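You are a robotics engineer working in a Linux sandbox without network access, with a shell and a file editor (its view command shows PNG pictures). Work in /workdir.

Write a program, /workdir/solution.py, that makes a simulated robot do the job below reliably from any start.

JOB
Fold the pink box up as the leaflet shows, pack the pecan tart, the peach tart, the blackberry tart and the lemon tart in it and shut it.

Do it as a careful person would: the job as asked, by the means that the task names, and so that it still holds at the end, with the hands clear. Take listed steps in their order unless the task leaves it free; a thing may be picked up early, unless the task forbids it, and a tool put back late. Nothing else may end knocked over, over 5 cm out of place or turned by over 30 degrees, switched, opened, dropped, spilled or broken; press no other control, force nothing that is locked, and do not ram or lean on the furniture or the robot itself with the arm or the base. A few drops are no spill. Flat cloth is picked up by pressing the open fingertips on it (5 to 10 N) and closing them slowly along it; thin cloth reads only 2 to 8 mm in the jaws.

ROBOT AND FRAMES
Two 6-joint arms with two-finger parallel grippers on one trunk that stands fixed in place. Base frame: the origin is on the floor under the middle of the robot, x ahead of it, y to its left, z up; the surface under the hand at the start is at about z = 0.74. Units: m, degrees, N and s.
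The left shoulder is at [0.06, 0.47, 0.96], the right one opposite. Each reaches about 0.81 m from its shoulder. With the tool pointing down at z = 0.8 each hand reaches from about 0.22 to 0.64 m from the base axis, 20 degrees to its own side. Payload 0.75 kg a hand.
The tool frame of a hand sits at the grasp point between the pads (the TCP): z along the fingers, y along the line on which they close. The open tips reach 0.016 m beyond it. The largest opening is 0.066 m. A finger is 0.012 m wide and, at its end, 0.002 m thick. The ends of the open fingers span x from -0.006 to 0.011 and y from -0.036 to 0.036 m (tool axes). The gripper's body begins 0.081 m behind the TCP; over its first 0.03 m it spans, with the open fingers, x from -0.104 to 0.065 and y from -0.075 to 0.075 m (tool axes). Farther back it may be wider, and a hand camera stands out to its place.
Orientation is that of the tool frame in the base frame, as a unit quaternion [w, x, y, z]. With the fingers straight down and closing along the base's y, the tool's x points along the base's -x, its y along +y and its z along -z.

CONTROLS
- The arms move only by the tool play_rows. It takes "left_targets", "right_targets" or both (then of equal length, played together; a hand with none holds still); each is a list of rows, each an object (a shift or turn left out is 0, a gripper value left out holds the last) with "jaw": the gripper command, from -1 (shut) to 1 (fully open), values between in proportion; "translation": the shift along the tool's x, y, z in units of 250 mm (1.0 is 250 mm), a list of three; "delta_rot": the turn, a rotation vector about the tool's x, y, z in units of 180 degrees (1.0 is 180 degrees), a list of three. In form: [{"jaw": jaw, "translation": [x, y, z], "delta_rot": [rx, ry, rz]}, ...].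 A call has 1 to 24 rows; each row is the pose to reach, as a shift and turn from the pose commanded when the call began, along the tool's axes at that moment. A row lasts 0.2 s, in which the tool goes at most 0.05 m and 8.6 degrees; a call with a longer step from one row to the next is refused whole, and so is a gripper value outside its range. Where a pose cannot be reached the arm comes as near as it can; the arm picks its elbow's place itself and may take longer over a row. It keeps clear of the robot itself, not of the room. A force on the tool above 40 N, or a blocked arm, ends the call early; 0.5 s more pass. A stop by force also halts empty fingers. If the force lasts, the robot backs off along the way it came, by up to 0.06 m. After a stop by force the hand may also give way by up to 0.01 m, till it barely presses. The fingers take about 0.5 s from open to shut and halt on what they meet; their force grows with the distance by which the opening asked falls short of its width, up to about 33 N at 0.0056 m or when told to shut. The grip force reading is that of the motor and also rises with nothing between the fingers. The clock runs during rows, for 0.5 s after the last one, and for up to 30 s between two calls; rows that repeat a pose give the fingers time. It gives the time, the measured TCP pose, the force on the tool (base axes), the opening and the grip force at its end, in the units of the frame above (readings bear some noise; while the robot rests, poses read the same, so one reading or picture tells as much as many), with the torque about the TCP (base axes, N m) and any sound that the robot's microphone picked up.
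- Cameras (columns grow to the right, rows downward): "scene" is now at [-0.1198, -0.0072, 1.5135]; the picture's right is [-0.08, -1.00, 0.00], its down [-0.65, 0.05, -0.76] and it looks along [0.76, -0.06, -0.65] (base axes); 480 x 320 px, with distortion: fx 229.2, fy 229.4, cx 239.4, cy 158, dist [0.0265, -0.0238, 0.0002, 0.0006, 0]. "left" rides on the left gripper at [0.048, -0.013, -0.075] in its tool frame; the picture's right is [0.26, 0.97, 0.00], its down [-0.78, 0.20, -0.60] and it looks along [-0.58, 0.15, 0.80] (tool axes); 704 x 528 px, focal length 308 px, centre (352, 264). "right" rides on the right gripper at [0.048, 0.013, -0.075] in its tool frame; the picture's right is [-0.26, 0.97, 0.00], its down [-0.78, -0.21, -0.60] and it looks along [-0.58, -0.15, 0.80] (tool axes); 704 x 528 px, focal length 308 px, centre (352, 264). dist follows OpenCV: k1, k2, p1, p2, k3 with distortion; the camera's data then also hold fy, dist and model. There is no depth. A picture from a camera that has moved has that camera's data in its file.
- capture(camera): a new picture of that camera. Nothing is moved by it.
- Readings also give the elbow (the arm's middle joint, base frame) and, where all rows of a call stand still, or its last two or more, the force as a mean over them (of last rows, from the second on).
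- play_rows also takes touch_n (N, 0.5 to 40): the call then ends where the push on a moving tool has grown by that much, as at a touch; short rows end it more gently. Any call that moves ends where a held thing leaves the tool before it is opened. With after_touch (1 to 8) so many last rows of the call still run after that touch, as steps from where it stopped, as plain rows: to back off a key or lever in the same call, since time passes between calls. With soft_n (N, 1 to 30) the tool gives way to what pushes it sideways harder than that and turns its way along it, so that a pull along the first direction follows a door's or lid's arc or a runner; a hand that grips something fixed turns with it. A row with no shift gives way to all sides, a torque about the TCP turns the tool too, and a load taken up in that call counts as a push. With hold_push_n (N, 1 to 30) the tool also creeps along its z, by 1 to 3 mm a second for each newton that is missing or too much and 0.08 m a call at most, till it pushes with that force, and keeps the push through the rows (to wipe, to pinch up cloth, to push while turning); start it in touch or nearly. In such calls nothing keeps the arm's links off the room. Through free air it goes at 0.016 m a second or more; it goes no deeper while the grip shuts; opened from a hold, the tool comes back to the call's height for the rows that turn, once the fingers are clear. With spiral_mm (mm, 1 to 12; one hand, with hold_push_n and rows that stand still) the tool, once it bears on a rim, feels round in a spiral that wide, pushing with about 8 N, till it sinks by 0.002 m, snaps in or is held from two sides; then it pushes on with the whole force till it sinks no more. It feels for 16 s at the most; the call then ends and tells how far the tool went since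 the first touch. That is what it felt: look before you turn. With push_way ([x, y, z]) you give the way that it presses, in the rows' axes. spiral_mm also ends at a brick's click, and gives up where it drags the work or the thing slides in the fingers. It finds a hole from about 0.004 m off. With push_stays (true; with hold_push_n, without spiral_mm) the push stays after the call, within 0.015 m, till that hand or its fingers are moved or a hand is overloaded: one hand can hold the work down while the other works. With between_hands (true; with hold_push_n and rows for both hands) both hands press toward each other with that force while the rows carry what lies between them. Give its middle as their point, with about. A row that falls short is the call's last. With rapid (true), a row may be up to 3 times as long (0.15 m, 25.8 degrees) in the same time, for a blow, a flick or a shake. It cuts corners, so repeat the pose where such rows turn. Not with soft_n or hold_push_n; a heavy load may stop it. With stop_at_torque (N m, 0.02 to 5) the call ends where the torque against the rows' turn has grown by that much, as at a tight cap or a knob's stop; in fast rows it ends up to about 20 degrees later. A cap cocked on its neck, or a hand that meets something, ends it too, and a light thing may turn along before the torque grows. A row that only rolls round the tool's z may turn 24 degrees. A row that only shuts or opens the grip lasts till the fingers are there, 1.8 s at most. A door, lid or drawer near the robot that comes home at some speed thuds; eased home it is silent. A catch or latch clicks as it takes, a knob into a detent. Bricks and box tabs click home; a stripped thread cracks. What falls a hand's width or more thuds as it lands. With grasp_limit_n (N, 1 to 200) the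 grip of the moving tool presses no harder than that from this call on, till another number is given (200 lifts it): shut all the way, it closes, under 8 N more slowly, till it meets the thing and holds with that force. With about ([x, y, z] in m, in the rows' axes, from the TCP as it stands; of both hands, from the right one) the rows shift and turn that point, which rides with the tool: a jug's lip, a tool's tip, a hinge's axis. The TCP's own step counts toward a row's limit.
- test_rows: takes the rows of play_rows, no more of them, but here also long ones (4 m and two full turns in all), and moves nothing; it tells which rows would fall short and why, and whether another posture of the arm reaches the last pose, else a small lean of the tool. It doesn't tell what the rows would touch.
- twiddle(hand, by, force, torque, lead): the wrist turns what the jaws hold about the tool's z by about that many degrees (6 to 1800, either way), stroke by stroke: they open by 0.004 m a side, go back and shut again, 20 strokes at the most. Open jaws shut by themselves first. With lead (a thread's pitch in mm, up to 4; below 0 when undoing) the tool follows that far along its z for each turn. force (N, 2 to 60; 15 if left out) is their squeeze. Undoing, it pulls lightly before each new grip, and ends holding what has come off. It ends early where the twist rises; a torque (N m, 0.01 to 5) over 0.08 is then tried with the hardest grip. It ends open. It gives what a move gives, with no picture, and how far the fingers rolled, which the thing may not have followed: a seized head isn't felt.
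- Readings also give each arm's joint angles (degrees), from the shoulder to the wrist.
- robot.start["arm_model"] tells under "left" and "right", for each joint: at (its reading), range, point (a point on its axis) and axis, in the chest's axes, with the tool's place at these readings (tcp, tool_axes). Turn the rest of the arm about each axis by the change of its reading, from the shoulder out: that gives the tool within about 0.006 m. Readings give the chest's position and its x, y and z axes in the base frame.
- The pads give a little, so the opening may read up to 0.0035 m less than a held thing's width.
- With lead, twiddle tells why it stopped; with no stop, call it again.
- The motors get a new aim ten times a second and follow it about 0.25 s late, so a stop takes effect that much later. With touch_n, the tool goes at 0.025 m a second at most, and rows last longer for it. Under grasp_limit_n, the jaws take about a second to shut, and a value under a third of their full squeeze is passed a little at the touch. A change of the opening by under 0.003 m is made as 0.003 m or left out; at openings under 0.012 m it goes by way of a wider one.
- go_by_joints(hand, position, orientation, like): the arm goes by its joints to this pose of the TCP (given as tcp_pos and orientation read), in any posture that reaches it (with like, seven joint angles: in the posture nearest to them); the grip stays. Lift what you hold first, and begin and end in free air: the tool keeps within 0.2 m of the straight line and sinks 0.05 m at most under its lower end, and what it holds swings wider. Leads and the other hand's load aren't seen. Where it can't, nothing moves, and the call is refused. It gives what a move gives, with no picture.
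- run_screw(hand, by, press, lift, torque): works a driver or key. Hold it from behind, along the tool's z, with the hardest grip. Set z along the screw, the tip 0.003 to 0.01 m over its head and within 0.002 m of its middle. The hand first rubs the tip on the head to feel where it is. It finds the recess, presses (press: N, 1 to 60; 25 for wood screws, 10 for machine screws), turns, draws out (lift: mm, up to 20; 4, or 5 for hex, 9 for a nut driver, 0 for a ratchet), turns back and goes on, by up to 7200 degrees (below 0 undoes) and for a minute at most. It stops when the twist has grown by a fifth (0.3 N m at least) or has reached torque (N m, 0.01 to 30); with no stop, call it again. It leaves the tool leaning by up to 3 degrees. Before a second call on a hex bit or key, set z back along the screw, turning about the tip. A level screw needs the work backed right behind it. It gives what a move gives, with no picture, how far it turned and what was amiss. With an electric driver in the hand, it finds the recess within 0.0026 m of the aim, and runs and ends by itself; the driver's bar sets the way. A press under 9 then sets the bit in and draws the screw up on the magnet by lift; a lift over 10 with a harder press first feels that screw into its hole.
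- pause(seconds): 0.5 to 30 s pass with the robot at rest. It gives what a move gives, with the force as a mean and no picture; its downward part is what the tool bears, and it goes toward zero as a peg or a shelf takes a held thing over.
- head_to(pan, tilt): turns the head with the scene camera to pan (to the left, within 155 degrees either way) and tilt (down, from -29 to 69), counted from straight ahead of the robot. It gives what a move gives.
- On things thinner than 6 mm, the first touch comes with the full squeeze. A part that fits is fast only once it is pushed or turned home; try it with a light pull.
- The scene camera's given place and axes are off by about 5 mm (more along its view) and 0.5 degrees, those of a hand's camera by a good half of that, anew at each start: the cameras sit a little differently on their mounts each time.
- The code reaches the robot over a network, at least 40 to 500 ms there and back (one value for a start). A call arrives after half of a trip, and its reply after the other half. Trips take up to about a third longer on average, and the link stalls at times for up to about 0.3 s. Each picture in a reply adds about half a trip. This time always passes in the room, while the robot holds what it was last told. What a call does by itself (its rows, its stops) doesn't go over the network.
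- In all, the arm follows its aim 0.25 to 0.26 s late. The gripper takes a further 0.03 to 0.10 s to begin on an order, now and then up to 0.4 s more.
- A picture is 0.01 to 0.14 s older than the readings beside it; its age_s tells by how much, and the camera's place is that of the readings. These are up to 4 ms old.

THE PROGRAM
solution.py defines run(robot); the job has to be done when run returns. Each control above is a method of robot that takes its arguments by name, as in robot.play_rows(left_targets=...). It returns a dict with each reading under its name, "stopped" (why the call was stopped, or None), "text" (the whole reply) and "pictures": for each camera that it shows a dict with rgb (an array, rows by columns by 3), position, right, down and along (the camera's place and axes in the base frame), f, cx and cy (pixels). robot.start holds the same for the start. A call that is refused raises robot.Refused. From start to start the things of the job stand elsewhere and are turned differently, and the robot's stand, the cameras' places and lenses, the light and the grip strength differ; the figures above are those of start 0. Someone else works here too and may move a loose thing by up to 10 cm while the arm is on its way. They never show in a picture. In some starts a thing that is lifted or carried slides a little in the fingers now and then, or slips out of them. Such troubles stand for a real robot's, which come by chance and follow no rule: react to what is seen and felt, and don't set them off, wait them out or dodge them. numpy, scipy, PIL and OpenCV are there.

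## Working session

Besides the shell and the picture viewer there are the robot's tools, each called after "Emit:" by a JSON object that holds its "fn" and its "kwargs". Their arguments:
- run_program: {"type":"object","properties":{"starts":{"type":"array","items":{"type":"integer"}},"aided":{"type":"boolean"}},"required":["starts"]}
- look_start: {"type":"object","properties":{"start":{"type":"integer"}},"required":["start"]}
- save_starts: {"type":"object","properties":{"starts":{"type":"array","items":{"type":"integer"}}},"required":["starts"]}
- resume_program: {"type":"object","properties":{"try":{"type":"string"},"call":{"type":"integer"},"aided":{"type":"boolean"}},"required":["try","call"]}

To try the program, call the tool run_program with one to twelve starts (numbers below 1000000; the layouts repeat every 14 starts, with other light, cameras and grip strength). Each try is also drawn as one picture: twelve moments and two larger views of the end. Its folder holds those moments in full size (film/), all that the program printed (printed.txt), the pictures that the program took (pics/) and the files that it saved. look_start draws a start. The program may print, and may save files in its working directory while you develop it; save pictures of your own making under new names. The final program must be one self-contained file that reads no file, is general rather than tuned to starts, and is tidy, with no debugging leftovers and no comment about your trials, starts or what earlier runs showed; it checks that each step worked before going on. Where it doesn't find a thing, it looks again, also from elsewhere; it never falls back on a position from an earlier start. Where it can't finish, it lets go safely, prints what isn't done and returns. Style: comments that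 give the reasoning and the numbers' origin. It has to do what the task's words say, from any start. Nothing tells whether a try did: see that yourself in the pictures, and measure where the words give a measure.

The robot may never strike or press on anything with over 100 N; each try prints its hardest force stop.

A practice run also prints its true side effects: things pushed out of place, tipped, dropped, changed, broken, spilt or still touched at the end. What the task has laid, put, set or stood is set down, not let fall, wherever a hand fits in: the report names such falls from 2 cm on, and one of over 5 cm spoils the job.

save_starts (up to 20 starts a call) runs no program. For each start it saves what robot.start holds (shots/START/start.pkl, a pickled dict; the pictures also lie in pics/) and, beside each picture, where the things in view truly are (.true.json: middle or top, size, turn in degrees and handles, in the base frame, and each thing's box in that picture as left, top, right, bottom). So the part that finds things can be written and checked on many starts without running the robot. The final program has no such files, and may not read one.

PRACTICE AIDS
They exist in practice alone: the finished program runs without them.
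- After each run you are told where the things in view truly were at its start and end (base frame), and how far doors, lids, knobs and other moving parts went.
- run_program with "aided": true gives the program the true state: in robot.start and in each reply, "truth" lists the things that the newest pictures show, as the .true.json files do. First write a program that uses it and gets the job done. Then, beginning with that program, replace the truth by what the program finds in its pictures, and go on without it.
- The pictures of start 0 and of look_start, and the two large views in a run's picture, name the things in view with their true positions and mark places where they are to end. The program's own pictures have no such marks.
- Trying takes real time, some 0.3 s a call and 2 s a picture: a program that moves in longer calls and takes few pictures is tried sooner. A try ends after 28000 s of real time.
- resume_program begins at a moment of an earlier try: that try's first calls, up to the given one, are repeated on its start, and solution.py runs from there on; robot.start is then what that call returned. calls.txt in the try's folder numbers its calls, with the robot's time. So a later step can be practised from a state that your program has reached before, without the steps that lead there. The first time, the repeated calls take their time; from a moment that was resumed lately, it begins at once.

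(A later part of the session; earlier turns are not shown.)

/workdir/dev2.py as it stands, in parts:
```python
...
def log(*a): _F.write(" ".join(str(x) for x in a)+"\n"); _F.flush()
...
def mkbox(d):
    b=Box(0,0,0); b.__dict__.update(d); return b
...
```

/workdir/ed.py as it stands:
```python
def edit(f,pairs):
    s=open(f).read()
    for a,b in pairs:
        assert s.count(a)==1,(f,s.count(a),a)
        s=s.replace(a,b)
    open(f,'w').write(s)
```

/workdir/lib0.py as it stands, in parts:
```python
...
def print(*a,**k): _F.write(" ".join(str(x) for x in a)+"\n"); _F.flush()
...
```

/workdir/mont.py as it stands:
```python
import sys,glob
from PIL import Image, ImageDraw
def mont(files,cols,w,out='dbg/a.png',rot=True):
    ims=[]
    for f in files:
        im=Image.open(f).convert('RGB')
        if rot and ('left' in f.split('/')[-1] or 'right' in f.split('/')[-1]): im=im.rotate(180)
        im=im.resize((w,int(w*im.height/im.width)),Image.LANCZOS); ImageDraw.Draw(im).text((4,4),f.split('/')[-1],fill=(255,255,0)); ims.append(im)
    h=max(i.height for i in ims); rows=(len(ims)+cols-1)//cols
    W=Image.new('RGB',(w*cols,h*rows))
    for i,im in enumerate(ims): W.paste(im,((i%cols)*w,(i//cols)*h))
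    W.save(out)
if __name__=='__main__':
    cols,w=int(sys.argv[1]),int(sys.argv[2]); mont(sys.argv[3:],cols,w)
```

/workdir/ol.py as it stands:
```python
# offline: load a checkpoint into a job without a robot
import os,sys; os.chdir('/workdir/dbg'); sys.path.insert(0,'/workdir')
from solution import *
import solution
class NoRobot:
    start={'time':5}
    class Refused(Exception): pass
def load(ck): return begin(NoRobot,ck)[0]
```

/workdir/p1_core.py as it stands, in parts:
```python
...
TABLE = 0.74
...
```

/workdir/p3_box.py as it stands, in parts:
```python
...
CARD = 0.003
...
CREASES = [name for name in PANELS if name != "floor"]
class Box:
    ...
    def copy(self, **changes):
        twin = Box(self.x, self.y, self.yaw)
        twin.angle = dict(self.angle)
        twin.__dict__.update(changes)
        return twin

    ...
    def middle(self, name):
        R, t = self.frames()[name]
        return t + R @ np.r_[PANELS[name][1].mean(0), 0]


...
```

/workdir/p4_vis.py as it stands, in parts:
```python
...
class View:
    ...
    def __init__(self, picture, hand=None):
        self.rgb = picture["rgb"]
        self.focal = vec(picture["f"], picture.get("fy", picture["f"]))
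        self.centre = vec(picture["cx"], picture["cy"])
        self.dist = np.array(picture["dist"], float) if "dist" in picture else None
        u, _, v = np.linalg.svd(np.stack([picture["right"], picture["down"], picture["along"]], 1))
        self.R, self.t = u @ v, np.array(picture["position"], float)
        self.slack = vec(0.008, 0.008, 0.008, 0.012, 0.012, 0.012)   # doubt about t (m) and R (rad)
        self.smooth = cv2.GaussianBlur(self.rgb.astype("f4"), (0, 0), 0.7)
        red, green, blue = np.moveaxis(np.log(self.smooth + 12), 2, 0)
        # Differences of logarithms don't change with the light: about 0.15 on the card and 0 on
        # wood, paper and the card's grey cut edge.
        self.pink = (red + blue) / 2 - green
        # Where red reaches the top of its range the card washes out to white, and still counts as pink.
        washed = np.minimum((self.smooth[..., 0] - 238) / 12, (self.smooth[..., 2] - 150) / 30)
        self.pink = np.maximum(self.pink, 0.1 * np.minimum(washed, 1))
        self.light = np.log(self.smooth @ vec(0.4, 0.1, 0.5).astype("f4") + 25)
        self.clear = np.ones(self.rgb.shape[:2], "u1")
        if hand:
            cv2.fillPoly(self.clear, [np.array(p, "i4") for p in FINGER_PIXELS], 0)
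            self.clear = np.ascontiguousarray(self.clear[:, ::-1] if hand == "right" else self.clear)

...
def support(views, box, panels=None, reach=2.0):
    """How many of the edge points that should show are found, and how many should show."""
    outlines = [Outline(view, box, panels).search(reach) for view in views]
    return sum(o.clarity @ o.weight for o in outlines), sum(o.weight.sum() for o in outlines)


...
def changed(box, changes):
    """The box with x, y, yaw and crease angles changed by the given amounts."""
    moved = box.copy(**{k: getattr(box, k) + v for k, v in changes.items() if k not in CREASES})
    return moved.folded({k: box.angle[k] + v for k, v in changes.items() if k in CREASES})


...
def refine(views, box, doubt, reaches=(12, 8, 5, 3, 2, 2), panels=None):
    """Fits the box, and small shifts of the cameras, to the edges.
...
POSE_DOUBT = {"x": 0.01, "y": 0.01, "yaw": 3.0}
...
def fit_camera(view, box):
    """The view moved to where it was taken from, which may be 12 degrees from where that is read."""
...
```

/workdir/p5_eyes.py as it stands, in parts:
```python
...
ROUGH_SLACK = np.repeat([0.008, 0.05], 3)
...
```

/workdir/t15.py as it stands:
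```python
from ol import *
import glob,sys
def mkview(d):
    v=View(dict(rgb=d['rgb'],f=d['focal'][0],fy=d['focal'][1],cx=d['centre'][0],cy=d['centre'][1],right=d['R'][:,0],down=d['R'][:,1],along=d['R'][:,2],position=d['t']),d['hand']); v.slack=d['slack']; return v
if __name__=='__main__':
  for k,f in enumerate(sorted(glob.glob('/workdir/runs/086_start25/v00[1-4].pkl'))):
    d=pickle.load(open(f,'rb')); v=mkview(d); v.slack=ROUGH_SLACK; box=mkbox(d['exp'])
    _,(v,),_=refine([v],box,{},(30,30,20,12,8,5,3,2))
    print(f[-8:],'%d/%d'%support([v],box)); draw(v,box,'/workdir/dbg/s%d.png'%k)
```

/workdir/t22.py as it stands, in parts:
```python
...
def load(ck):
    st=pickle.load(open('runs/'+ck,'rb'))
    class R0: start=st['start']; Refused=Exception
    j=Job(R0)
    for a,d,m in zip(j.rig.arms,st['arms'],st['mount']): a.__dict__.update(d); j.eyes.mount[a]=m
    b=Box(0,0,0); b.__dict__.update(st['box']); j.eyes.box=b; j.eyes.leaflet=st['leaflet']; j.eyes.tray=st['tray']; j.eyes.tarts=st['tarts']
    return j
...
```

```bash
cd /workdir; cat t24.py; cat dev2.py; sed -n 70,112p p4b_scene.py; cat p4c_tarts.py; grep -n "\.pink" p*.py
```

```text
from t15 import *
import re,time,sys
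from multiprocessing import Pool
LONG={v:k for k,v in SHORT.items()}
def allfits(views,box,creases):
    loose = [panel for name in creases for panel in carried_by(name)]
    raised = {name: 4.0 for name in CREASES if box.middle(name)[2] > TABLE + CARD}
    doubt = {**POSE_DOUBT, **raised, **dict.fromkeys(creases, 10.0)}
    fits = [refine(views, box, doubt, (25, 16, 10, 6, 4, 3, 2, 2))]
    placed, shifted, _ = fit_place(views, box, [panel for panel in PANELS if panel not in loose])
    fits.append(refine(views, placed, doubt, (8, 5, 3, 2, 2)))
    for name in creases:
        start = placed.folded(best_fit(fits)[0].angle)
        fits += [refine(views, start.folded({name: angle}), doubt, (8, 5, 3, 2, 2)) for angle in scan(shifted, start, name)]
    return fits
def one(a):
    d,n,cre=a; x=pickle.load(open('%s/v%03d.pkl'%(d,n),'rb')); v=mkview(x); box=mkbox(x['exp']); tb=mkbox(x['truth'])
    out=[]
    for b,vs,_ in allfits([v],box,cre):
        out.append(dict(merit=merit(vs,b),sup=support(vs,b),own=[support(vs,b,carried_by(c)) for c in cre],dexp=[b.angle[c]-box.angle[c] for c in cre],err=[b.angle[c]-tb.angle[c] for c in cre],shift=box.distance(b),perr=tb.distance(b)))
    return d[-11:],n,cre,[box.angle[c] for c in cre],[tb.angle[c] for c in cre],out
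jobs=[]
for d in sorted(glob.glob('/workdir/runs/08[789]_*')+glob.glob('/workdir/runs/095_*')):
    for l in open(d+'/log.txt'):
        m=re.match(r'LOOK(\d+) ',l)
        if not m or '| true (' not in l: continue
        k=len(re.search(r'sd (.*?)\|',l)[1].split()); cre=list(dict.fromkeys(LONG[s] for s in re.findall(r'(\S+)=-?\d+',l)))
        if 0<k<=2 and len(cre)==k and not set(cre)&{'lid'}: jobs.append((d,int(m[1]),cre))
print(len(jobs)); t=time.time()
with Pool(2) as p: R=p.map(one,jobs,8)
pickle.dump(R,open('/workdir/dbg/fits.pkl','wb')); print(time.time()-t)

_F=open("log.txt","a")
def log(*a): _F.write(" ".join(str(x) for x in a)+"\n"); _F.flush()
JL=False; ALLTEXT=False
class Spy:
    def __init__(s,robot): s._r=robot; s.start=robot.start; s.Refused=robot.Refused; s.n=0; s.tb=truth_box(robot.start.get('truth')); s.T={}; s.live=None; s.take(robot.start)
    def take(s,r):
        s.live=r.get('truth'); s.tb=truth_box(s.live,s.tb)
        for t in s.live or []: s.T[t['name']]=t
        if r.get('stopped'): log('   STOP',s.n,r['stopped'][:260])
        if 'text' in r:
            for l in r['text'].split('\n'):
                if l and not l.startswith(('left','right','time','chest','head')) and (ALLTEXT or any(w in l for w in('sound','click','thud','hear','short','reach','near'))): log('   TEXT',s.n,l[:250])
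    def __getattr__(s,k):
        f=getattr(s._r,k)
        def g(**kw):
            s.n+=1; r=f(**kw); s.take(r); return r
        return g
class DEyes(Eyes):
    count=0
    def note(s,*a): log(*a)
    def overview(s):
        v=Eyes.overview(s); Image.fromarray(v.rgb).save('c%03d_over.png'%s.rig.robot.n); pickle.dump(v.__dict__,open('o%03d.pkl'%s.rig.robot.n,'wb')); return v
    def snap(s,arm):
        v=Eyes.snap(s,arm); s.count+=1; spy=s.rig.robot
        pickle.dump(dict(rgb=v.rgb,hand=arm.name,t=v.t,R=v.R,focal=v.focal,centre=v.centre,slack=v.slack,exp=s.box.__dict__,truth=spy.tb and spy.tb.__dict__,T=spy.live),open('v%03d.pkl'%s.count,'wb')); return v
    def glance(s,arm,creases=(),**k):
        r=Eyes.glance(s,arm,creases,**k); spy=s.rig.robot
        draw(s.views[-1],s.box,'v%03d_%s.png'%(s.count,arm.name))
        log('LOOK%d'%s.count,'' if r else 'FAILED',show(s.box.folded({k:0 for k in CREASES if k not in creases})),'sup %d/%d'%support(s.views,s.box),'sd',' '.join('%.1f'%v for k,v in s.doubt.items() if k in creases),'| true',show(spy.tb.folded({k:0 for k in CREASES if k not in creases})) if spy.tb else '')
        return r
    def spot_tarts(s,arm,middle,reach):
        DBG.clear(); r=Eyes.spot_tarts(s,arm,middle,reach); T={k:np.array(t['centre']) for k,t in s.rig.robot.T.items() if k.endswith(' tart')}; o=[]
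        for (kind,c),g in zip(r,DBG):
            n=min(T,key=lambda n:np.linalg.norm(T[n]-c)) if T else None
            o.append('%s%s %s %s'%(kind[:4],'' if not T or n.startswith(kind) else '!'+n,((c-(T[n] if T else 0))[:2]*1000).round(1),g[:10]))
        log('TARTS%d'%s.count,'; '.join(o),'next',DBG[-1]); return r
class DRig(Rig):
    def anchor(s,arm):
        if s.robot.n>2: log('   anchor',s.robot.n,arm.name,((s.where(arm)[0]-arm.pose()[0])*1000).round(1))
        Rig.anchor(s,arm)
    def resync(s,arm,moving=False):
        Rig.resync(s,arm,moving)
        if moving: log('   resync F',s.reply[arm.name+'_ft_force'],((arm.sent[0]-s.read_tcp(arm)[0])*1000).round(1))
class DJob(Job):
    def __init__(s,robot):
        s.rig=DRig(Spy(robot)); s.eyes=DEyes(s.rig); s.left,s.right=s.rig.arms
    def note(s,tag,arm=None):
        spy=s.rig.robot; o=''
        if isinstance(tag,Trouble):
            import traceback
            lost=not isinstance(tag,Moved)
            log('TROUBLE' if lost else 'MOVED','#%d'%spy.n,':',str(tag)[:200],'@',' '.join(f.name for f in traceback.extract_tb(tag.__traceback__)[1:]))
            if not lost: return
            s.scene('trouble'); tag='state'
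        if arm:
            p,R=s.rig.where(arm); o='%s e%s F%s w%.1f'%(arm.name[0].upper(),np.round(s.box.axes.T@(p-arm.pose()[0])*1000,1),np.round(s.rig.reply[arm.name+'_ft_force']).astype(int),s.rig.gap(arm)*1000)
        if arm and JL: o+=' dq%s way%s'%(np.degrees(s.rig.read_joints(arm)+arm.zero-arm.q).round(2),arm.way.round().astype(int))
        live=[t['name'] for t in spy.live or []]; tb=spy.tb
        if tb is not None:
            tb=tb.folded({k:0 for k,v in TN.items() if 'pink box '+v not in live}); pb=spy.T.get('pink box',{})
            o+=' '+show(tb)+(' TILT%s z%s'%(pb.get('tilt'),pb['centre'][2]) if pb.get('tilt') else '')
        log('#%d'%spy.n,tag,o)
    def scene(s,tag):
        r=s.rig.robot.capture(camera='scene'); Image.fromarray(r['pictures']['scene']['rgb']).save('c%03d_%s.png'%(s.rig.robot.n,tag))
    def shot(s,arm,tag):
        r=s.rig.robot.capture(camera=arm.name); Image.fromarray(r['pictures'][arm.name]['rgb']).save('c%03d_%s_%s.png'%(s.rig.robot.n,tag,arm.name))
    def ck(s,tag):
        st=dict(n=s.rig.robot.n,count=s.eyes.count,arms=[a.__dict__ for a in s.rig.arms],box=s.box.__dict__,mount=[s.eyes.mount[a] for a in s.rig.arms],slack=[s.eyes.slack[a] for a in s.rig.arms],tb=s.rig.robot.tb and s.rig.robot.tb.__dict__,T=s.rig.robot.T,start=s.start0,extra=getattr(s,'extra',{}),tarts=s.eyes.tarts,leaflet=s.eyes.leaflet,tray=s.eyes.tray,locked=s.eyes.locked)
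        pickle.dump(st,open('ck_%s.pkl'%tag,'wb')); log('CK',tag,'call',s.rig.robot.n,'t',s.rig.reply['time'])
def mkbox(d):
    b=Box(0,0,0); b.__dict__.update(d); return b
def begin(robot,ck=None):
    if robot.start['time']<1:
        j=DJob(robot); j.start0={k:v for k,v in robot.start.items()}; return j,False
    st=pickle.load(open('/workdir/runs/'+ck,'rb'))
    class R0: start=st['start']; Refused=robot.Refused
    j=DJob(R0); j.start0=st['start']; spy=j.rig.robot; spy._r=robot; spy.n=st['n']; spy.T=st['T']; spy.tb=st['tb'] and mkbox(st['tb']); j.eyes.count=st['count']; j.extra=st['extra']
    if 'left_tcp_pos' in robot.start: j.rig.reply=robot.start
    for a,d,m,sl in zip(j.rig.arms,st['arms'],st['mount'],st['slack']): a.adrift=False; a.__dict__.update(d); j.eyes.mount[a]=m; j.eyes.slack[a]=FINE_SLACK
    j.eyes.box=mkbox(st['box']); j.eyes.tarts=st.get('tarts',[]); j.eyes.leaflet=st.get('leaflet'); j.eyes.tray=st.get('tray'); j.eyes.locked=st.get('locked',[]); return j,True
def run(robot):
    import traceback
    try: main(robot)
    except Exception: log(traceback.format_exc()[-900:])

def work(j,first=0,last=99):
    for k,(what,step) in enumerate(j.steps()):
        if not first<=k<=last: continue
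        try: j.attempt(step)
        except Trouble: log('GAVE UP',what); j.withdraw(); j.scene('end'); return False
        j.note('DONE '+what); j.ck('%d'%k)
    if last>=len(j.steps())-1: j.withdraw(); j.scene('end'); j.note('END')
            corners = t + PANELS[name][1] @ R[:, :2].T
            cast = view.t + (corners - view.t) * (view.t[2] - TABLE - CARD) / (view.t[2] - corners[:, 2:])
            shapes.append((cast - box.point(0, 0, 0), 1))
        image = stencil(shapes)
        return image > 0, rim(image, 5)

    level = card_level(view, shaded=box.angle["side+"] > 30)
    place = vec(box.x, box.y)
    _, *place, yaw = best_match(level, pattern, yaws, place - reach, place + reach)
    score, x, y, yaw = best_match(level, pattern, yaw + np.arange(-4, 4.1), vec(*place) - 0.03, vec(*place) + 0.03)
    return box.copy(x=x, y=y, yaw=wrap(yaw)), score


def find_leaflet(view, box):
    """The middle of the leaflet's foot, and the way it faces: a white sheet behind the flat blank."""
    def pattern(yaw):
        sheet = stencil([(rectangle(0, 0.2, -LEAFLET_HALF, LEAFLET_HALF, yaw), 1)])
        front = stencil([(rectangle(-0.03, 0.06, -0.27, 0.27, yaw), 1)]) > 0
        return front & (sheet > 0), front & rim(sheet, 6)

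    level = card_level(view)
    blank = stencil([(np.c_[outline, np.zeros(len(outline))] @ box.axes.T, 1) for _, outline in PANELS.values()])
    rows, columns = np.nonzero(cv2.dilate(blank, np.ones((5, 5), "u1")))
    row, column = np.round((vec(box.x, box.y) - GRID_CORNER) / CELL).astype(int) - STENCIL
    level[rows + row, columns + column] = level.min()
    score, x, y, yaw = best_match(level, pattern, range(-30, 31, 3), (0.45, -0.3), (0.85, 0.5))
    return vec(x, y, TABLE), turn(Z, yaw), score


def find_tray(view):
    """The baking sheet's middle and axes: four warm spots, 82 by 90 mm apart, on grey, on warm wood."""
    def places(yaw):
        return rectangle(-0.041, 0.041, -0.045, 0.045, yaw)

    def pattern(yaw):
        image = stencil([(rectangle(-0.085, 0.085, -0.095, 0.095, yaw), 1)]
                        + [(place + radius * CIRCLE, value) for radius, value in ((0.036, 2), (0.024, 3))
                           for place in places(yaw)])
        return (image == 3) | rim(image, 3), image == 1

    warmth = np.log((view.smooth[..., 0] + 12) / (view.smooth[..., 2] + 12))
    score, x, y, yaw = best_match(from_above(view, warmth, 0.015), pattern, range(0, 180, 6), (0.25, -0.6), (0.8, 0.1))
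    return vec(x, y, TABLE), turn(Z, yaw), score


# ---------------------------------------------------------------- the tarts

TARTS = ["pecan", "peach", "blackberry", "lemon"]
TART_RADIUS = 0.027                            # of the fluted crust, which overhangs the cup by 1.5 mm
CRUST = TABLE + 0.0225                         # the crust's top, on the sheet or in the box


def kind_of_tart(red, green, blue):
    """From the filling's colour against the crust's, as logarithms, which the light doesn't change."""
    if red < -0.17:
        return "pecan" if red - blue > -0.38 else "blackberry"
    return "lemon" if green - red > 0.07 else "peach"


def find_tarts(view, box, middle, reach):
    """The tarts within reach of middle, by their rings of crust: a list of (kind, middle of the ring)."""
    def sample(layer, points):
        flat = points.reshape(-1, 3)
        pixels, depth = view.project(flat)
        seen = view.shows(pixels, depth) & ~hidden(flat, view.t, *panel_frames(box))
        return np.where(seen, view.sample(layer, pixels), np.nan).reshape(points.shape[:-1])

    # Crust is far yellower than the sheet, the wood, the card and the tart's own foil cup.
    yellow = np.log(np.maximum(view.smooth[..., 1] - view.smooth[..., 2], 0) + 20)
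    half = int(reach / MM)
    offsets = np.arange(-half - 32, half + 33) * MM
    plan = sample(yellow, middle + offsets[:, None, None] * X + offsets[None, :, None] * Y)

    def ring(radius):
        return np.array([plan[32 + i:33 + i + 2 * half, 32 + j:33 + j + 2 * half]
                         for i, j, _ in np.round(radius * CIRCLE).astype(int)])

    contrast = np.clip((np.maximum(ring(23), ring(25)) - ring(30)) / 0.4, -1, 1)
    score = np.nansum(contrast, 0) / np.maximum(np.isfinite(contrast).sum(0), 0.6 * len(CIRCLE))
    score = cv2.GaussianBlur(score, (0, 0), 1)
    tarts, radii = [], np.arange(21, 33.1, 0.25) * MM
    while score.max() > 0.62:
        i, j = np.unravel_index(score.argmax(), score.shape)
        DBG_top = score.max()
        cv2.circle(score, (int(j), int(i)), 42, 0, -1)
        centre = middle + vec(i - half, j - half, 0) * MM
        for _ in range(3):
            # Capped at the crust's own level, so that a yellower filling makes no edge.
            profile = sample(yellow, centre + CIRCLE[:, None] * radii[:, None])
            profile = np.minimum(profile, np.nanmedian(profile[:, 14]))
            fall = (profile[:, :-4] - profile[:, 4:]) * np.exp(-((radii[2:-2] - TART_RADIUS) / 0.005) ** 2)
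            whole = np.isfinite(fall).all(1)
            edge = radii[2:-2][fall[whole].argmax(1)]
            fit = least_squares(lambda v: np.r_[v[2] + CIRCLE[whole, :2] @ v[:2] - edge, 2 * (v[2] - TART_RADIUS)],
                                [0, 0, TART_RADIUS], loss="soft_l1", f_scale=0.0007).x
            centre = centre + vec(*fit[:2], 0)
        disc = centre + CIRCLE[:, None] * vec(0.006, 0.01, 0.014, 0.018, 0.0245)[:, None]
        colours = np.log([sample(view.smooth[..., k] + 12, disc) for k in range(3)])
        filling = np.nanmedian(colours[..., :-1], (1, 2)) - np.nanmedian(colours[..., -1], 1)
        tarts.append((kind_of_tart(*filling), centre))
        DBG.append('%.2f r%.1f R%.2f R-B%.2f G-R%.2f'%(DBG_top,fit[2]*1000,filling[0],filling[0]-filling[2],filling[1]-filling[0]))
    DBG.append(round(float(score.max()),2))
    return tarts
DBG=[]
p4_vis.py:25:        self.pink = (red + blue) / 2 - green
p4_vis.py:28:        self.pink = np.maximum(self.pink, 0.1 * np.minimum(washed, 1))
p4_vis.py:145:        pink, light = view.sample(view.pink, line), view.sample(view.light, line)
p4b_scene.py:60:    layers = [from_above(view, layer, CARD) for layer in (view.light, view.pink)]
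```

```bash
cd /workdir; cat > t29.py <<'E'
from t15 import *
import sys,time,copy
from multiprocessing import Pool
def variant(v,k):
    w=copy.copy(v)
    red,green,blue=np.moveaxis(np.log(v.smooth+12),2,0); p=(red+blue)/2-green
    washed=np.minimum((v.smooth[...,0]-238)/12,(v.smooth[...,2]-150)/30)
    if k==1: p=p*np.clip(100/(256-v.smooth[...,1]),1,4)
    if k==2:
        washed=np.maximum(washed,np.minimum((v.smooth[...,2]-180)/20, (p+0.0)/0.015))
    if k==3:
        washed=np.maximum(washed,np.minimum((v.smooth[...,2]-170)/25, (p+0.02)/0.025))
    w.pink=np.maximum(p,0.1*np.minimum(washed,1)).astype('f4'); return w
def one(f):
    x=pickle.load(open(f,'rb'))
    if not x['truth']: return None
    v=mkview(x); tb=mkbox(x['truth']); n=int(f[-7:-4])
    if n<=8 or 'start63' in f:
        v.slack=ROUGH_SLACK; v=fit_camera(variant(v,3),mkbox(x['exp'])); b=mkbox(x['exp'])
    else:
        raised={name:4.0 for name in CREASES if tb.middle(name)[2]>TABLE+CARD}
        b,(v,),_=refine([variant(v,1)],tb,{**POSE_DOUBT,**raised},(16,10,6,4,3,2,2))
    out=[]
    for k in range(4):
        w=variant(v,k); a,d=support([w],b); fa=[support([w],changed(b,{'x':dx,'y':dy})) for dx,dy in((.008,.006),(-.006,.008),(-.008,-.006),(.006,-.008))]
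        out.append((a/max(d,1),sum(x[0] for x in fa)/max(sum(x[1] for x in fa),1)))
    return f,d,out
fs=[]
for d in sorted(glob.glob('/workdir/runs/08[79]_*')+glob.glob('/workdir/runs/09[57]_*')):
    a=sorted(glob.glob(d+'/v???.pkl')); fs+=a[:8:2]+a[9:70:5]
t=time.time()
with Pool(2) as p: R=[r for r in p.map(one,fs,8) if r and r[1]>40]
print(len(R),time.time()-t); pickle.dump(R,open('/workdir/dbg/pinkvar.pkl','wb'))
A=np.array([r[2] for r in R])
for k in range(4): print(k,np.percentile(A[:,k,0],[1,3,10,25,50]).round(2),np.percentile(A[:,k,1],[50,90,99]).round(2))
for r in sorted(R,key=lambda r:r[2][0][0])[:25]: print(r[0][14:],int(r[1]),np.round(r[2],2).T.tolist())
E
python3 t29.py
```

```text
746 40.3896164894104
0 [0.5  0.65 0.83 0.88 0.93] [0.07 0.16 0.24]
1 [0.52 0.68 0.84 0.88 0.94] [0.07 0.16 0.25]
2 [0.52 0.68 0.84 0.88 0.94] [0.07 0.16 0.25]
3 [0.56 0.68 0.84 0.88 0.94] [0.07 0.16 0.25]
089_start84/v005.pkl 201 [[0.32, 0.99, 0.99, 0.99], [0.07, 0.1, 0.12, 0.12]]
097_start63/v007.pkl 187 [[0.35, 0.91, 0.87, 0.97], [0.16, 0.28, 0.27, 0.3]]
089_start73/v060.pkl 82 [[0.42, 0.42, 0.42, 0.44], [0.02, 0.02, 0.02, 0.02]]
087_start40/v060.pkl 77 [[0.43, 0.43, 0.43, 0.43], [0.02, 0.01, 0.02, 0.01]]
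097_start63/v010.pkl 218 [[0.43, 0.97, 0.98, 0.98], [0.07, 0.21, 0.22, 0.22]]
087_start50/v060.pkl 83 [[0.43, 0.43, 0.43, 0.43], [0.03, 0.03, 0.03, 0.03]]
097_start59/v065.pkl 74 [[0.48, 0.48, 0.48, 0.48], [0.02, 0.02, 0.02, 0.03]]
089_start68/v065.pkl 86 [[0.49, 0.48, 0.49, 0.51], [0.04, 0.04, 0.04, 0.04]]
095_start81/v065.pkl 58 [[0.5, 0.5, 0.5, 0.5], [0.02, 0.02, 0.02, 0.02]]
089_start69/v045.pkl 113 [[0.51, 0.51, 0.51, 0.51], [0.07, 0.07, 0.07, 0.07]]
097_start52/v070.pkl 68 [[0.52, 0.52, 0.52, 0.56], [0.03, 0.03, 0.03, 0.03]]
097_start72/v070.pkl 59 [[0.52, 0.52, 0.52, 0.56], [0.03, 0.03, 0.03, 0.03]]
097_start56/v010.pkl 179 [[0.55, 0.95, 0.96, 0.98], [0.02, 0.03, 0.04, 0.04]]
097_start63/v015.pkl 187 [[0.56, 0.97, 0.98, 0.98], [0.18, 0.29, 0.3, 0.3]]
097_start56/v001.pkl 268 [[0.6, 0.98, 0.93, 0.97], [0.02, 0.03, 0.03, 0.03]]
089_start62/v040.pkl 295 [[0.61, 0.61, 0.61, 0.61], [0.07, 0.07, 0.07, 0.07]]
095_start42/v035.pkl 298 [[0.64, 0.64, 0.64, 0.64], [0.07, 0.07, 0.08, 0.07]]
097_start63/v003.pkl 184 [[0.64, 0.97, 0.97, 0.98], [0.19, 0.3, 0.31, 0.3]]
097_start75/v030.pkl 298 [[0.64, 0.64, 0.64, 0.64], [0.1, 0.1, 0.1, 0.1]]
097_start72/v035.pkl 302 [[0.65, 0.65, 0.65, 0.65], [0.08, 0.08, 0.08, 0.08]]
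095_start41/v070.pkl 49 [[0.65, 0.66, 0.69, 0.67], [0.01, 0.01, 0.01, 0.01]]
097_start57/v030.pkl 303 [[0.65, 0.65, 0.65, 0.65], [0.08, 0.09, 0.08, 0.09]]
095_start46/v040.pkl 294 [[0.65, 0.65, 0.65, 0.65], [0.09, 0.09, 0.09, 0.09]]
087_start50/v035.pkl 299 [[0.65, 0.66, 0.66, 0.65], [0.08, 0.08, 0.08, 0.08]]
087_start44/v035.pkl 297 [[0.66, 0.66, 0.66, 0.66], [0.08, 0.08, 0.08, 0.08]]
```

```bash
cd /workdir; grep -n "" runs/097_start54/log.txt | sed -n '/DONE raise the sides/,$p' | cut -c1-260 | head -40; ls runs/097_start54 | head -80 | tr '\n' ' '
```

```text
79:#193 DONE raise the sides  (401.0 205.0 -175.0) S+=85 S-=83 FE+=-10 FE-=-1 BE+=-10 BE-=-1
80:CK 1 call 193 t 502.8
81:LOOK35  (404.7 205.3 184.6)  sup 81/86 sd  | true (401.0 205.0 -175.0) 
82:#198 grip L e[-0.3 -1.5 -0.5] F[ 1 -2  6] w1.9 (401.0 205.0 -175.0) S+=85 S-=85 FE-=-1 BE+=-10 BE-=-1
83:   STOP 201 stopped in row 18 (left hand): the arm was blocked; the commanded pose is now the measured one
84:   resync F [0.3, -2.0, 0.5] [ 2.7 -3.9  8.8]
85:TROUBLE #201 : the arm was stopped: stopped in row 18 (left hand): the arm was blocked; the commanded pose is now the measured one @ turn_in_front_ears carry move play
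86:#202 state  (398.0 96.0 49.0) S+=85 S-=94 FE-=-1 BE+=-10 BE-=-1 BW=-2 TILT1 z0.742
87:   anchor 203 left [1.4 0.1 1.2]
88:LOOK36 FAILED (404.7 205.3 184.6)  sup 1/66 sd  | true (398.0 96.0 49.0) 
89:LOOK37 FAILED (404.7 205.3 184.6)  sup 8/210 sd  | true (398.0 96.0 49.0) 
90:LOOK38 FAILED (312.0 176.0 -131.4)  sup 45/230 sd  | true (398.0 96.0 49.0) 
91:LOOK39 FAILED (312.0 176.0 -131.4)  sup 14/185 sd  | true (398.0 96.0 49.0) 
92:LOOK40 FAILED (312.0 176.0 -131.4)  sup 27/200 sd  | true (398.0 96.0 49.0) 
93:LOOK41 FAILED (312.0 176.0 -131.4)  sup 21/206 sd  | true (398.0 96.0 49.0) 
94:TROUBLE #218 : the box is not as it should be @ recover review follow look
95:#219 state  (398.0 96.0 49.0) S+=85 S-=83 FE-=-1 BE+=-10 BE-=-1 LID=-1
96:LOOK42 FAILED (312.0 176.0 -131.4)  sup 1/16 sd  | true (398.0 96.0 49.0) 
97:LOOK43 FAILED (312.0 176.0 -131.4)  sup 53/248 sd  | true (398.0 96.0 49.0) 
98:LOOK44 FAILED (308.0 176.0 -129.4)  sup 26/217 sd  | true (398.0 96.0 49.0) 
99:LOOK45 FAILED (308.0 176.0 -129.4)  sup 13/199 sd  | true (398.0 96.0 49.0) 
100:LOOK46 FAILED (308.0 176.0 -129.4)  sup 16/185 sd  | true (398.0 96.0 49.0) 
101:LOOK47 FAILED (308.0 176.0 -129.4)  sup 18/156 sd  | true (398.0 96.0 49.0) 
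102:TROUBLE #233 : the box is not as it should be @ recover review follow look
103:#234 state  (398.0 96.0 49.0) S+=85 S-=83 FE+=-10 BE+=-10 BE-=-1 LID=-1
104:LOOK48 FAILED (308.0 176.0 -129.4)  sup 1/19 sd  | true (398.0 96.0 49.0) 
105:LOOK49 FAILED (308.0 176.0 -129.4)  sup 50/237 sd  | true (398.0 96.0 49.0) 
106:LOOK50 FAILED (308.0 176.0 -129.4)  sup 29/209 sd  | true (398.0 96.0 49.0) 
107:LOOK51 FAILED (308.0 176.0 -129.4)  sup 19/197 sd  | true (398.0 96.0 49.0) 
108:LOOK52 FAILED (308.0 176.0 -129.4)  sup 18/185 sd  | true (398.0 96.0 49.0) 
109:LOOK53 FAILED (308.0 176.0 -129.4)  sup 16/159 sd  | true (398.0 96.0 49.0) 
110:TROUBLE #249 : the box is not as it should be @ recover review follow look
111:#250 state  (398.0 96.0 49.0) S+=85 S-=83 FE+=-10 BE+=-10 BE-=-1 LID=-1
112:GAVE UP turn in the front ears
c005_over.png c026_over.png c202_trouble.png c210_over.png c219_trouble.png c225_over.png c234_trouble.png c241_over.png c250_trouble.png c253_end.png calls.txt ck_0.pkl ck_1.pkl film film.png log.txt o005.pkl o026.pkl o210.pkl o225.pkl o241.pkl pics printed.txt solution.py v001.pkl v002.pkl v003.pkl v004.pkl v005.pkl v006.pkl v007.pkl v008.pkl v009.pkl v009_left.png v010.pkl v010_left.png v011.pkl v011_left.png v012.pkl v012_left.png v013.pkl v013_left.png v014.pkl v014_left.png v015.pkl v015_left.png v016.pkl v016_left.png v017.pkl v017_left.png v018.pkl v018_left.png v019.pkl v019_left.png v020.pkl v020_left.png v021.pkl v021_left.png v022.pkl v022_left.png v023.pkl v023_left.png v024.pkl v024_left.png v025.pkl v025_left.png v026.pkl v026_left.png v027.pkl v027_left.png v028.pkl v028_left.png v029.pkl v029_left.png v030.pkl v030_left.png v031.pkl v031_left.png v032.pkl v032_left.png 
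```

```bash
cd /workdir; python3 - <<'E'
from ed import edit
edit('p4_vis.py',[('''        # Where red reaches the top of its range the card washes out to white, and still counts as pink.
        washed = np.minimum((self.smooth[..., 0] - 238) / 12, (self.smooth[..., 2] - 150) / 30)
        self.pink = np.maximum(self.pink, 0.1 * np.minimum(washed, 1))
''','''        # In direct light the card washes out to white, and still counts as pink: it is then rich in
        # blue, unlike wood, and either has red at the top of its range or is no yellower than grey.
        washed = np.maximum((self.smooth[..., 0] - 238) / 12, (self.pink + 0.02) / 0.025)
        self.pink = np.maximum(self.pink, 0.1 * np.minimum(np.minimum(washed, (self.smooth[..., 2] - 160) / 25), 1))
''')])
E
sed -n 196,204p runs/097_start54/calls.txt | cut -c1-300; python3 mont.py 2 720 runs/097_start54/c005_over.png runs/097_start54/c202_trouble.png runs/097_start54/v035_left.png runs/097_start54/v037_left.png; cat p1_core.py
```

```text
196 513.5 s capture
197 515.8 s play_rows
198 518.4 s play_rows
199 524.2 s play_rows
200 530.1 s play_rows
201 534.7 s play_rows
202 535.1 s capture
203 538.5 s play_rows
204 539.7 s go_by_joints
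import copy
import re
from contextlib import suppress
from itertools import product

import cv2
import numpy as np
from scipy.ndimage import map_coordinates
from scipy.optimize import least_squares
from scipy.spatial.transform import Rotation

MM = 0.001
TABLE = 0.74
X, Y, Z = np.eye(3)


class Trouble(Exception):
    """A step did not come off; the caller looks again and retries or gives up."""


class Moved(Trouble):
    """The box is not where a step was planned for; it has been measured again."""


class Stopped(Trouble):
    """The robot ended a move early: too much force, or the held thing left the fingers."""


# ---------------------------------------------------------------- geometry

def vec(*values):
    return np.array(values, float)


def unit(v):
    return v / np.linalg.norm(v)


def sin(degrees):
    return np.sin(np.radians(degrees))


def cos(degrees):
    return np.cos(np.radians(degrees))


def rot(rotvec):
    return cv2.Rodrigues(np.array(rotvec, float))[0]


def turn(axis, degrees):
    return rot(axis * np.radians(degrees))


def rotvec(R):
    return Rotation.from_matrix(R).as_rotvec()


def wrap(degrees):
    return (degrees + 180) % 360 - 180


def hand_axes(fingers, closing):
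    """Tool orientation from the way the fingers point and the line on which they close."""
    z = unit(fingers)
    y = unit(closing - z * (closing @ z))
    return np.stack([np.cross(y, z), y, z], 1)


CIRCLE = np.array([turn(Z, angle) @ X for angle in range(0, 360, 10)])


# ---------------------------------------------------------------- the arm

# Link lengths are those of robot.start["arm_model"].
UPPER_ARM = vec(0.06, 0, 0.3)
FOREARM = 0.3
WRIST_TO_TCP = 0.1997
JOINTS = [0, 1, 3, 4, 5, 6]                    # the third of the seven readings is a dummy
Q_LOW = np.radians([-175, -104, 2, -175, -105, -175])
Q_HIGH = np.radians([175, 70, 178, 175, 126, 175])
# The joints are springs with dry friction, measured by coming to postures from both sides:
# each stops short of its command by BAND (rad, more under load) and hangs by SAG per N m of
# the links' weight. STIFFNESS (N m/rad) turns a wanted push into an overshoot of the command.
BAND = np.radians([0.16, 0.2, 0.15, 0.16, 0.19, 0.15])
BAND_PER_LOAD = np.radians([0, 0.082, 0.07, 0, 0, 0])
SAG = np.radians([0, 0.145, 0.135, 0.5, 0.3, 0])
STIFFNESS = vec(66, 280, 280, 20, 60, 20)
OPENING = 0.066
TIP = vec(0.0034, 0, 0.0167)                   # midway between the fingertips, from the TCP
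TIP_HALF = 0.005                               # half the width of a fingertip


# The hand's rail, its two cameras and the wrist, from the tip (mm): x range, half width, z range.
BLOCKS = [((-28, 22), 75, (-132, -98)), ((-107, -63), 22, (-172, -112)),
          ((42, 62), 24, (-107, -87)), ((-35, 35), 40, (-240, -150))]
HAND_BODY = MM * np.array([(x, y, z) for xs, side, zs in BLOCKS for x in xs
                           for y in np.linspace(-side, side, 2 + side // 25) for z in zs])


def finger_points(width, heights=(0, 0.02, 0.045, 0.07)):
    """Corners of the fingers, which widen by 0.3 a side and thicken by 0.36 per unit from the tip."""
    return np.array([(x * (TIP_HALF + 0.3 * h), y * (width / 2 + t), -h)
                     for h in heights for t in (0.07 * h, 0.002 + 0.36 * h) for x in (-1, 1) for y in (-1, 1)])


def hand_room(points, p, R, width=None):
    """How far the points are from the hand's body, and from its fingers if their opening is given."""
    x, y, z = ((points - p) @ R).T / MM
    gaps = [[x0 - x, x - x1, abs(y) - side, z0 - z, z - z1] for (x0, x1), side, (z0, z1) in BLOCKS]
    if width is not None:
        gaps.append([abs(x) - TIP_HALF / MM + 0.3 * z, abs(y) - width / 2 / MM - 2 + 0.36 * z, z, z, -100 - z])
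    return MM * np.max(gaps, axis=1).min(initial=1000)


def _about_y(a):
    return np.array([[np.cos(a), 0, np.sin(a)], [0, 1, 0], [-np.sin(a), 0, np.cos(a)]])


def _about_z(a):
    return np.array([[np.cos(a), -np.sin(a), 0], [np.sin(a), np.cos(a), 0], [0, 0, 1]])


class Arm:
    """Kinematics of one arm and what it was last told. Poses are those of the fingertips."""

    def __init__(self, name):
        self.name = name
        self.sign = -1.0 if name == "left" else 1.0
        self.shoulder = vec(0.06, -0.47 * self.sign, 0.96)
        self.zero = np.zeros(6)                # true joint angles less their readings
        self.trim = np.zeros(6)                # what settling has added to the command
        self.way = np.zeros(6)                 # -1 or 1: the way each joint last went
        self.q = None                          # true joint angles aimed at
        self.sent = None                       # TCP pose last commanded
        self.adrift = True                     # that pose is known to some millimetres only
        self.width = OPENING
        self.push = np.zeros(3)

    def chain(self, q):
        """Tip position, orientation, and each joint's axis and a point on it."""
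        waist = _about_z(self.sign * q[0])
        upper = waist @ _about_y(q[1])
        fore = upper @ _about_y(q[2])
        rolled = fore @ _about_z(self.sign * q[3])
        R = rolled @ _about_y(q[4]) @ _about_z(self.sign * q[5])
        elbow = self.shoulder + upper @ UPPER_ARM
        wrist = elbow + fore[:, 2] * FOREARM
        axes = [self.sign * Z, waist[:, 1], waist[:, 1], self.sign * fore[:, 2], rolled[:, 1],
                self.sign * R[:, 2]]
        points = [self.shoulder, self.shoulder, elbow, wrist, wrist, wrist]
        return wrist + R @ (TIP + WRIST_TO_TCP * Z), R, np.array(axes), np.array(points)

    def fk(self, q):
        return self.chain(q)[:2]

    def place_wrist(self, wrist):
        """The first three joint angles, elbow up; None when out of reach."""
        w = wrist - self.shoulder
        upper = np.linalg.norm(UPPER_ARM)
        c = (w @ w - upper ** 2 - FOREARM ** 2) / (2 * upper * FOREARM)
        if c > 0.9999:
            return None
        bend, crook = np.arccos(c), np.arctan2(UPPER_ARM[0], UPPER_ARM[2])
        pitch = (np.arctan2(np.hypot(w[0], w[1]), w[2]) - crook
                 - np.arctan2(FOREARM * np.sin(bend), upper + FOREARM * np.cos(bend)))
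        return vec(self.sign * np.arctan2(w[1], w[0]), pitch, bend + crook)

    def ik(self, p, R):
        """Joint angles with the wrist bent downward; None when out of reach."""
        q = self.place_wrist(p - R @ (TIP + WRIST_TO_TCP * Z))
        if q is None:
            return None
        M = (_about_z(self.sign * q[0]) @ _about_y(q[1] + q[2])).T @ R
        return np.r_[q, self.sign * np.arctan2(M[1, 2], M[0, 2]), np.arccos(np.clip(M[2, 2], -1, 1)),
                     self.sign * np.arctan2(M[2, 1], -M[2, 0])]

    def pose(self):
        return self.fk(self.q)

    def command(self, q, push):
        """The TCP pose to ask for so that the arm comes to rest at q, pushing with push."""
        self.way = np.clip(self.way + (q - self.q) / np.radians(0.1), -1, 1)
        self.q, self.push = q, push
        p, R, axes, points = self.chain(q)
        links = ((0.8, points[1:3].mean(0), 2), (0.75, points[2:4].mean(0), 3), (0.9, points[3] + 0.09 * R[:, 2], 6))
        load = sum(-9.81 * mass * np.cross(axes, centre - points)[:, 2] * (np.arange(6) < joints)
                   for mass, centre, joints in links)
        effort = np.cross(axes, p - points) @ push
        lead = self.way * (BAND + BAND_PER_LOAD * abs(effort - load)) - SAG * load + effort / STIFFNESS + self.trim
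        p, R = self.fk(q - self.zero + lead)
        return p - R @ TIP, R

    def outline(self, q):
        """Points that stand for the hand and the forearm in checks of clearance."""
        p, R, _, points = self.chain(q)
        return np.vstack([p + HAND_BODY @ R.T, p, p - 0.05 * R[:, 2], np.linspace(points[2], points[3], 5)])


class Way:
    """A waypoint: tip position, orientation, jaw opening and push; None keeps the last value."""

    def __init__(self, p=None, R=None, width=None, push=None):
        self.p, self.R, self.width, self.push = p, R, width, push


class Rig:
    """Moves the arms. All poses are true ones in the base frame."""

    def __init__(self, robot):
        self.robot = robot
        self.reply = robot.start
        self.clicks = 0
        self.left, self.right = self.arms = Arm("left"), Arm("right")
        self.room = lambda points: 1.0          # how far points are from the leaflet
        self.things = lambda: np.zeros((0, 3))  # points of all that stands on the table
        for arm in self.arms:
            self.resync(arm)

    def other(self, arm):
        return self.right if arm is self.left else self.left

    def read_tcp(self, arm):
        w, x, y, z = self.reply[arm.name + "_orientation"]
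        return np.array(self.reply[arm.name + "_tcp_pos"]), Rotation.from_quat([x, y, z, w]).as_matrix()

    def read_joints(self, arm):
        """From the pose, which is given more finely than the joint angles are."""
        p, R = self.read_tcp(arm)
        q = arm.ik(p + R @ TIP, R)
        return np.radians(self.reply[arm.name + "_joint angles"])[JOINTS] if q is None else q

    def where(self, arm):
        return arm.fk(self.read_joints(arm) + arm.zero)

    def gap(self, arm):
        return self.reply[arm.name + "_width"]

    def force(self, arm):
        return np.linalg.norm(self.reply[arm.name + "_ft_force"])

    def resync(self, arm, moving=False):
        """After a stop the measured pose is the commanded one.

        A hand that moved then sags by up to 10 mm before it is read, unless something bears it.
        """
        arm.q, arm.way, arm.adrift = self.read_joints(arm) + arm.zero, np.zeros(6), True
        p, R = self.read_tcp(arm)
        borne = arm.command(arm.q, -self.reply[arm.name + "_ft_force"][2] * Z)[0] - p
        sag = arm.command(arm.q, np.zeros(3))[0] - p
        arm.sent = p + moving * sag * np.clip(borne[2] / sag[2], 0, min(1, 0.01 / np.linalg.norm(sag))), R

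    def call(self, control, **arguments):
        try:
            self.reply = control(**arguments)
        except self.robot.Refused as refusal:
            for arm in self.arms:
                self.resync(arm)
            raise Trouble("a move was refused: %s" % refusal) from refusal

    def anchor(self, arm):
        """Rows are relative, so fix the commanded pose by an absolute move where the arm stands."""
        p, R = arm.command(arm.q, np.zeros(3))
        x, y, z, w = Rotation.from_matrix(R).as_quat()
        like = np.insert(np.degrees(arm.q - arm.zero), 2, 0)
        self.call(self.robot.go_by_joints, hand=arm.name, position=list(p), orientation=[w, x, y, z], like=list(like))
        arm.sent, arm.adrift = (p, R), False

    # -- planning

    def margin(self, arm, poses, other=None, things=None):
        """The least room that the poses leave, in degrees at the joints and in mm round the hand."""
        worst, last = np.inf, None
        things = self.things() if things is None else things
        for p, R in poses:
            q = arm.ik(p, R)
            if q is None or (last is not None and abs(q - last)[[3, 5]].max() > 2.5):
                return -np.inf
            last = q
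            read = q - arm.zero
            points = arm.outline(q)
            # The robot's own plate ends at x = 0.18 and its top is at z = 0.83.
            plate = np.maximum(points[:, 0] - 0.19, points[:, 2] - 0.86)
            room = min(plate.min(), self.room(points), points[:len(HAND_BODY), 2].min() - TABLE,
                       hand_room(things, p, R))
            if other is not None:
                room = min(room, np.linalg.norm(points[:, None] - other[None], axis=2).min() - 0.035)
            # A shoulder degree is worth about three of the others; a wrist under 15 degrees is near singular.
            worst = min(worst, room / MM, np.degrees(min((read - Q_LOW).min(), 3 * (Q_HIGH - read)[1],
                                                         (Q_HIGH - read).min(), read[4] - 0.2, read[2] - 0.45)))
        return worst

    def choose(self, options, other=None, things=None, enough=12):
        """Of (cost, arm, poses, result) options the cheapest with room enough, else the roomiest."""
        best, best_score = None, -np.inf
        things = self.things() if things is None else things
        for cost, arm, poses, result in sorted(options, key=lambda option: option[0]):
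            if enough - cost <= best_score:
                break
            room = self.margin(arm, poses, other, things)
            if room > 0 and min(room, enough) - cost > best_score:
                best, best_score = result, min(room, enough) - cost
        if best is None:
            raise Trouble("no way to reach the work")
        return best

    # -- moving

    def steps(self, arm, ways, step, turn_step):
        """The waypoints cut into rows of (joint angles, opening, push)."""
        p0, R0 = arm.pose()
        width0, push0, rows = arm.width, arm.push, []
        for way in ways:
            p, R, width, push = (old if new is None else new for old, new in
                                 zip((p0, R0, width0, push0), (way.p, way.R, way.width, way.push)))
            spin = rotvec(R0.T @ R)
            count = 1 + int(max(np.linalg.norm(p - p0) / step, np.degrees(np.linalg.norm(spin)) / turn_step,
                                np.linalg.norm(push - push0) / 6) - 1e-6)
            for f in np.arange(1, count + 1) / count:
                q = arm.ik(p0 + f * (p - p0), R0 @ rot(f * spin))
                if q is None:
                    raise Trouble("a move leads out of reach")
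                rows.append((q, width0 + f * (width - width0) if width * width0 else width,
                             push0 + f * (push - push0)))
            p0, R0, width0, push0 = p, R, width, push
        return rows

    @staticmethod
    def split(tracks):
        """Cuts rows that would step farther than a row may (0.05 m, 8.6 degrees)."""
        last = {arm: arm.sent for arm in tracks}
        result = {arm: [] for arm in tracks}
        for row in zip(*tracks.values()):
            moves = [(arm, p - last[arm][0], rotvec(last[arm][1].T @ R), width)
                     for arm, (p, R, width) in zip(tracks, row)]
            count = 1 + int(max(max(np.linalg.norm(shift) / 0.047, np.linalg.norm(spin) / 0.143)
                                for _, shift, spin, _ in moves))
            for arm, shift, spin, width in moves:
                p0, R0 = last[arm]
                result[arm] += [(p0 + f * shift, R0 @ rot(f * spin), width)
                                for f in np.arange(1, count + 1) / count]
                last[arm] = result[arm][-1][:2]
        return result

    def play(self, plans, carrying=False, **options):
        """Plays rows of (joint angles, opening, push) for one arm or both."""
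        count = max(len(rows) for rows in plans.values())
        tracks = {}
        for arm, rows in plans.items():
            tracks[arm] = [(*arm.command(q, push), width)
                           for q, width, push in rows + rows[-1:] * (count - len(rows))]
            arm.width = rows[-1][1]
        while all(tracks.values()):
            tracks, targets = self.split(tracks), {}
            for arm, track in tracks.items():
                p0, R0 = arm.sent
                targets[arm.name + "_targets"] = [
                    {"translation": list(R0.T @ (p - p0) / 0.25), "delta_rot": list(rotvec(R0.T @ R) / np.pi),
                     "jaw": float(2 * width / OPENING - 1)} for p, R, width in track[:24]]
                arm.sent = track[:24][-1][:2]
            self.call(self.robot.play_rows, **targets, **options)
            self.clicks += "".join(re.findall(r"heard:.*", self.reply["text"])).count("click")
            done, reason = 24, self.reply["stopped"]
            for arm in tracks:
                # A row that falls short sets the commanded pose back to where the hand got.
                if arm.name + " hand out of reach" in self.reply["text"]:
                    arm.sent, arm.adrift = self.read_tcp(arm), True
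            if reason:
                aims = {arm: (arm.q, arm.way, arm.push, arm.sent) for arm in self.arms}
                for arm in self.arms:
                    self.resync(arm, arm in tracks)
                # While folding, the robot takes card that slides off a pad for a load that was lost.
                row = re.search(r"row (\d+).*left the tool", reason)
                if carrying or not row:
                    raise Stopped("the arm was stopped: %s" % reason)
                done, count = max(int(row.group(1)) - 1, 1), len(next(iter(tracks.values())))
                for arm, (arm.q, arm.way, arm.push, sent) in aims.items():
                    tracks.setdefault(arm, [(*sent, arm.width)] * count)
            tracks = {arm: track[done:] for arm, track in tracks.items()}

    def move(self, arm, *ways, step=0.02, turn_step=5, **options):
        self.play({arm: self.steps(arm, ways, step, turn_step)}, **options)

    def travel(self, arm, p, R, width=None, height=0.075, **options):
        """To a pose in free air: over all things on the table, with no part of the hand under height."""
        goal = arm.ik(p, R)
        if goal is None:
            raise Trouble("a pose is out of reach")
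        if arm.adrift:
            self.anchor(arm)
        shares, things = np.linspace(0, 1, 121), self.things()
        wrists = np.linspace(*[arm.chain(q)[3][3] for q in (arm.q, goal)], len(shares))
        hands = np.linspace(arm.q[3:], goal[3:], len(shares))
        needs = []
        for wrist, hand in zip(wrists, hands):
            points = arm.outline(np.r_[arm.place_wrist(wrist), hand])
            over = np.linalg.norm(points[:, None, :2] - things[:, :2], axis=2) < 0.05
            needs.append(max(TABLE + height - points[:, 2].min(),
                             (over * (things[:, 2] + 0.015 - points[:, 2:])).max(initial=0)))
        # Rise ahead of need, and steeply at both ends. A raised wrist is drawn in to stay within reach.
        lifts = np.minimum((needs - abs(shares[:, None] - shares)).max(1), 3 * np.minimum(shares, 1 - shares))
        path = []
        for wrist, hand, lift in zip(wrists - arm.shoulder, hands, lifts):
            reach = max(np.linalg.norm(wrist), 0.58)
            wrist = wrist + lift * Z
            path.append(np.r_[arm.place_wrist(arm.shoulder + wrist * min(1, reach / np.linalg.norm(wrist))), hand])
        poses = [arm.fk(q) for q in path]
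        length = np.r_[0, np.cumsum([max(np.linalg.norm(b[0] - a[0]) / 0.03,
                                         np.linalg.norm(rotvec(a[1].T @ b[1])) / 0.095, 1e-6)
                                     for a, b in zip(poses, poses[1:])])]
        marks = np.linspace(0, length[-1], int(length[-1]) + 2)[1:]
        path = np.array(path)
        width = arm.width if width is None else width
        arm.trim = np.zeros(6)
        self.play({arm: [(vec(*(np.interp(m, length, column) for column in path.T)), width, np.zeros(3))
                         for m in marks]}, **options)
        if arm.adrift or np.linalg.norm(self.where(arm)[0] - p) > 0.012:
            self.anchor(arm)

    def settle(self, arm, **options):
        """Works off what friction has left of the last move."""
        for _ in range(2):
            if np.linalg.norm(self.where(arm)[0] - arm.pose()[0]) < 0.0015:
                return
            miss = np.clip(arm.q - arm.zero - self.read_joints(arm), -0.01, 0.01)
            off = abs(miss) > np.radians(0.08)
            arm.trim = arm.trim + 0.7 * miss * off
            arm.way = np.where(off, np.sign(miss), arm.way)
            self.move(arm, Way(), Way(), **options)

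    def park(self, arm):
        """High over its own side of the table, out of the other arm's and the scene camera's way."""
        p = vec(0.33, -0.44 * arm.sign, 0.98)
        if np.linalg.norm(arm.pose()[0] - p) > 0.01:
            self.travel(arm, p, hand_axes(-Z, Y), OPENING, height=0.12)
```

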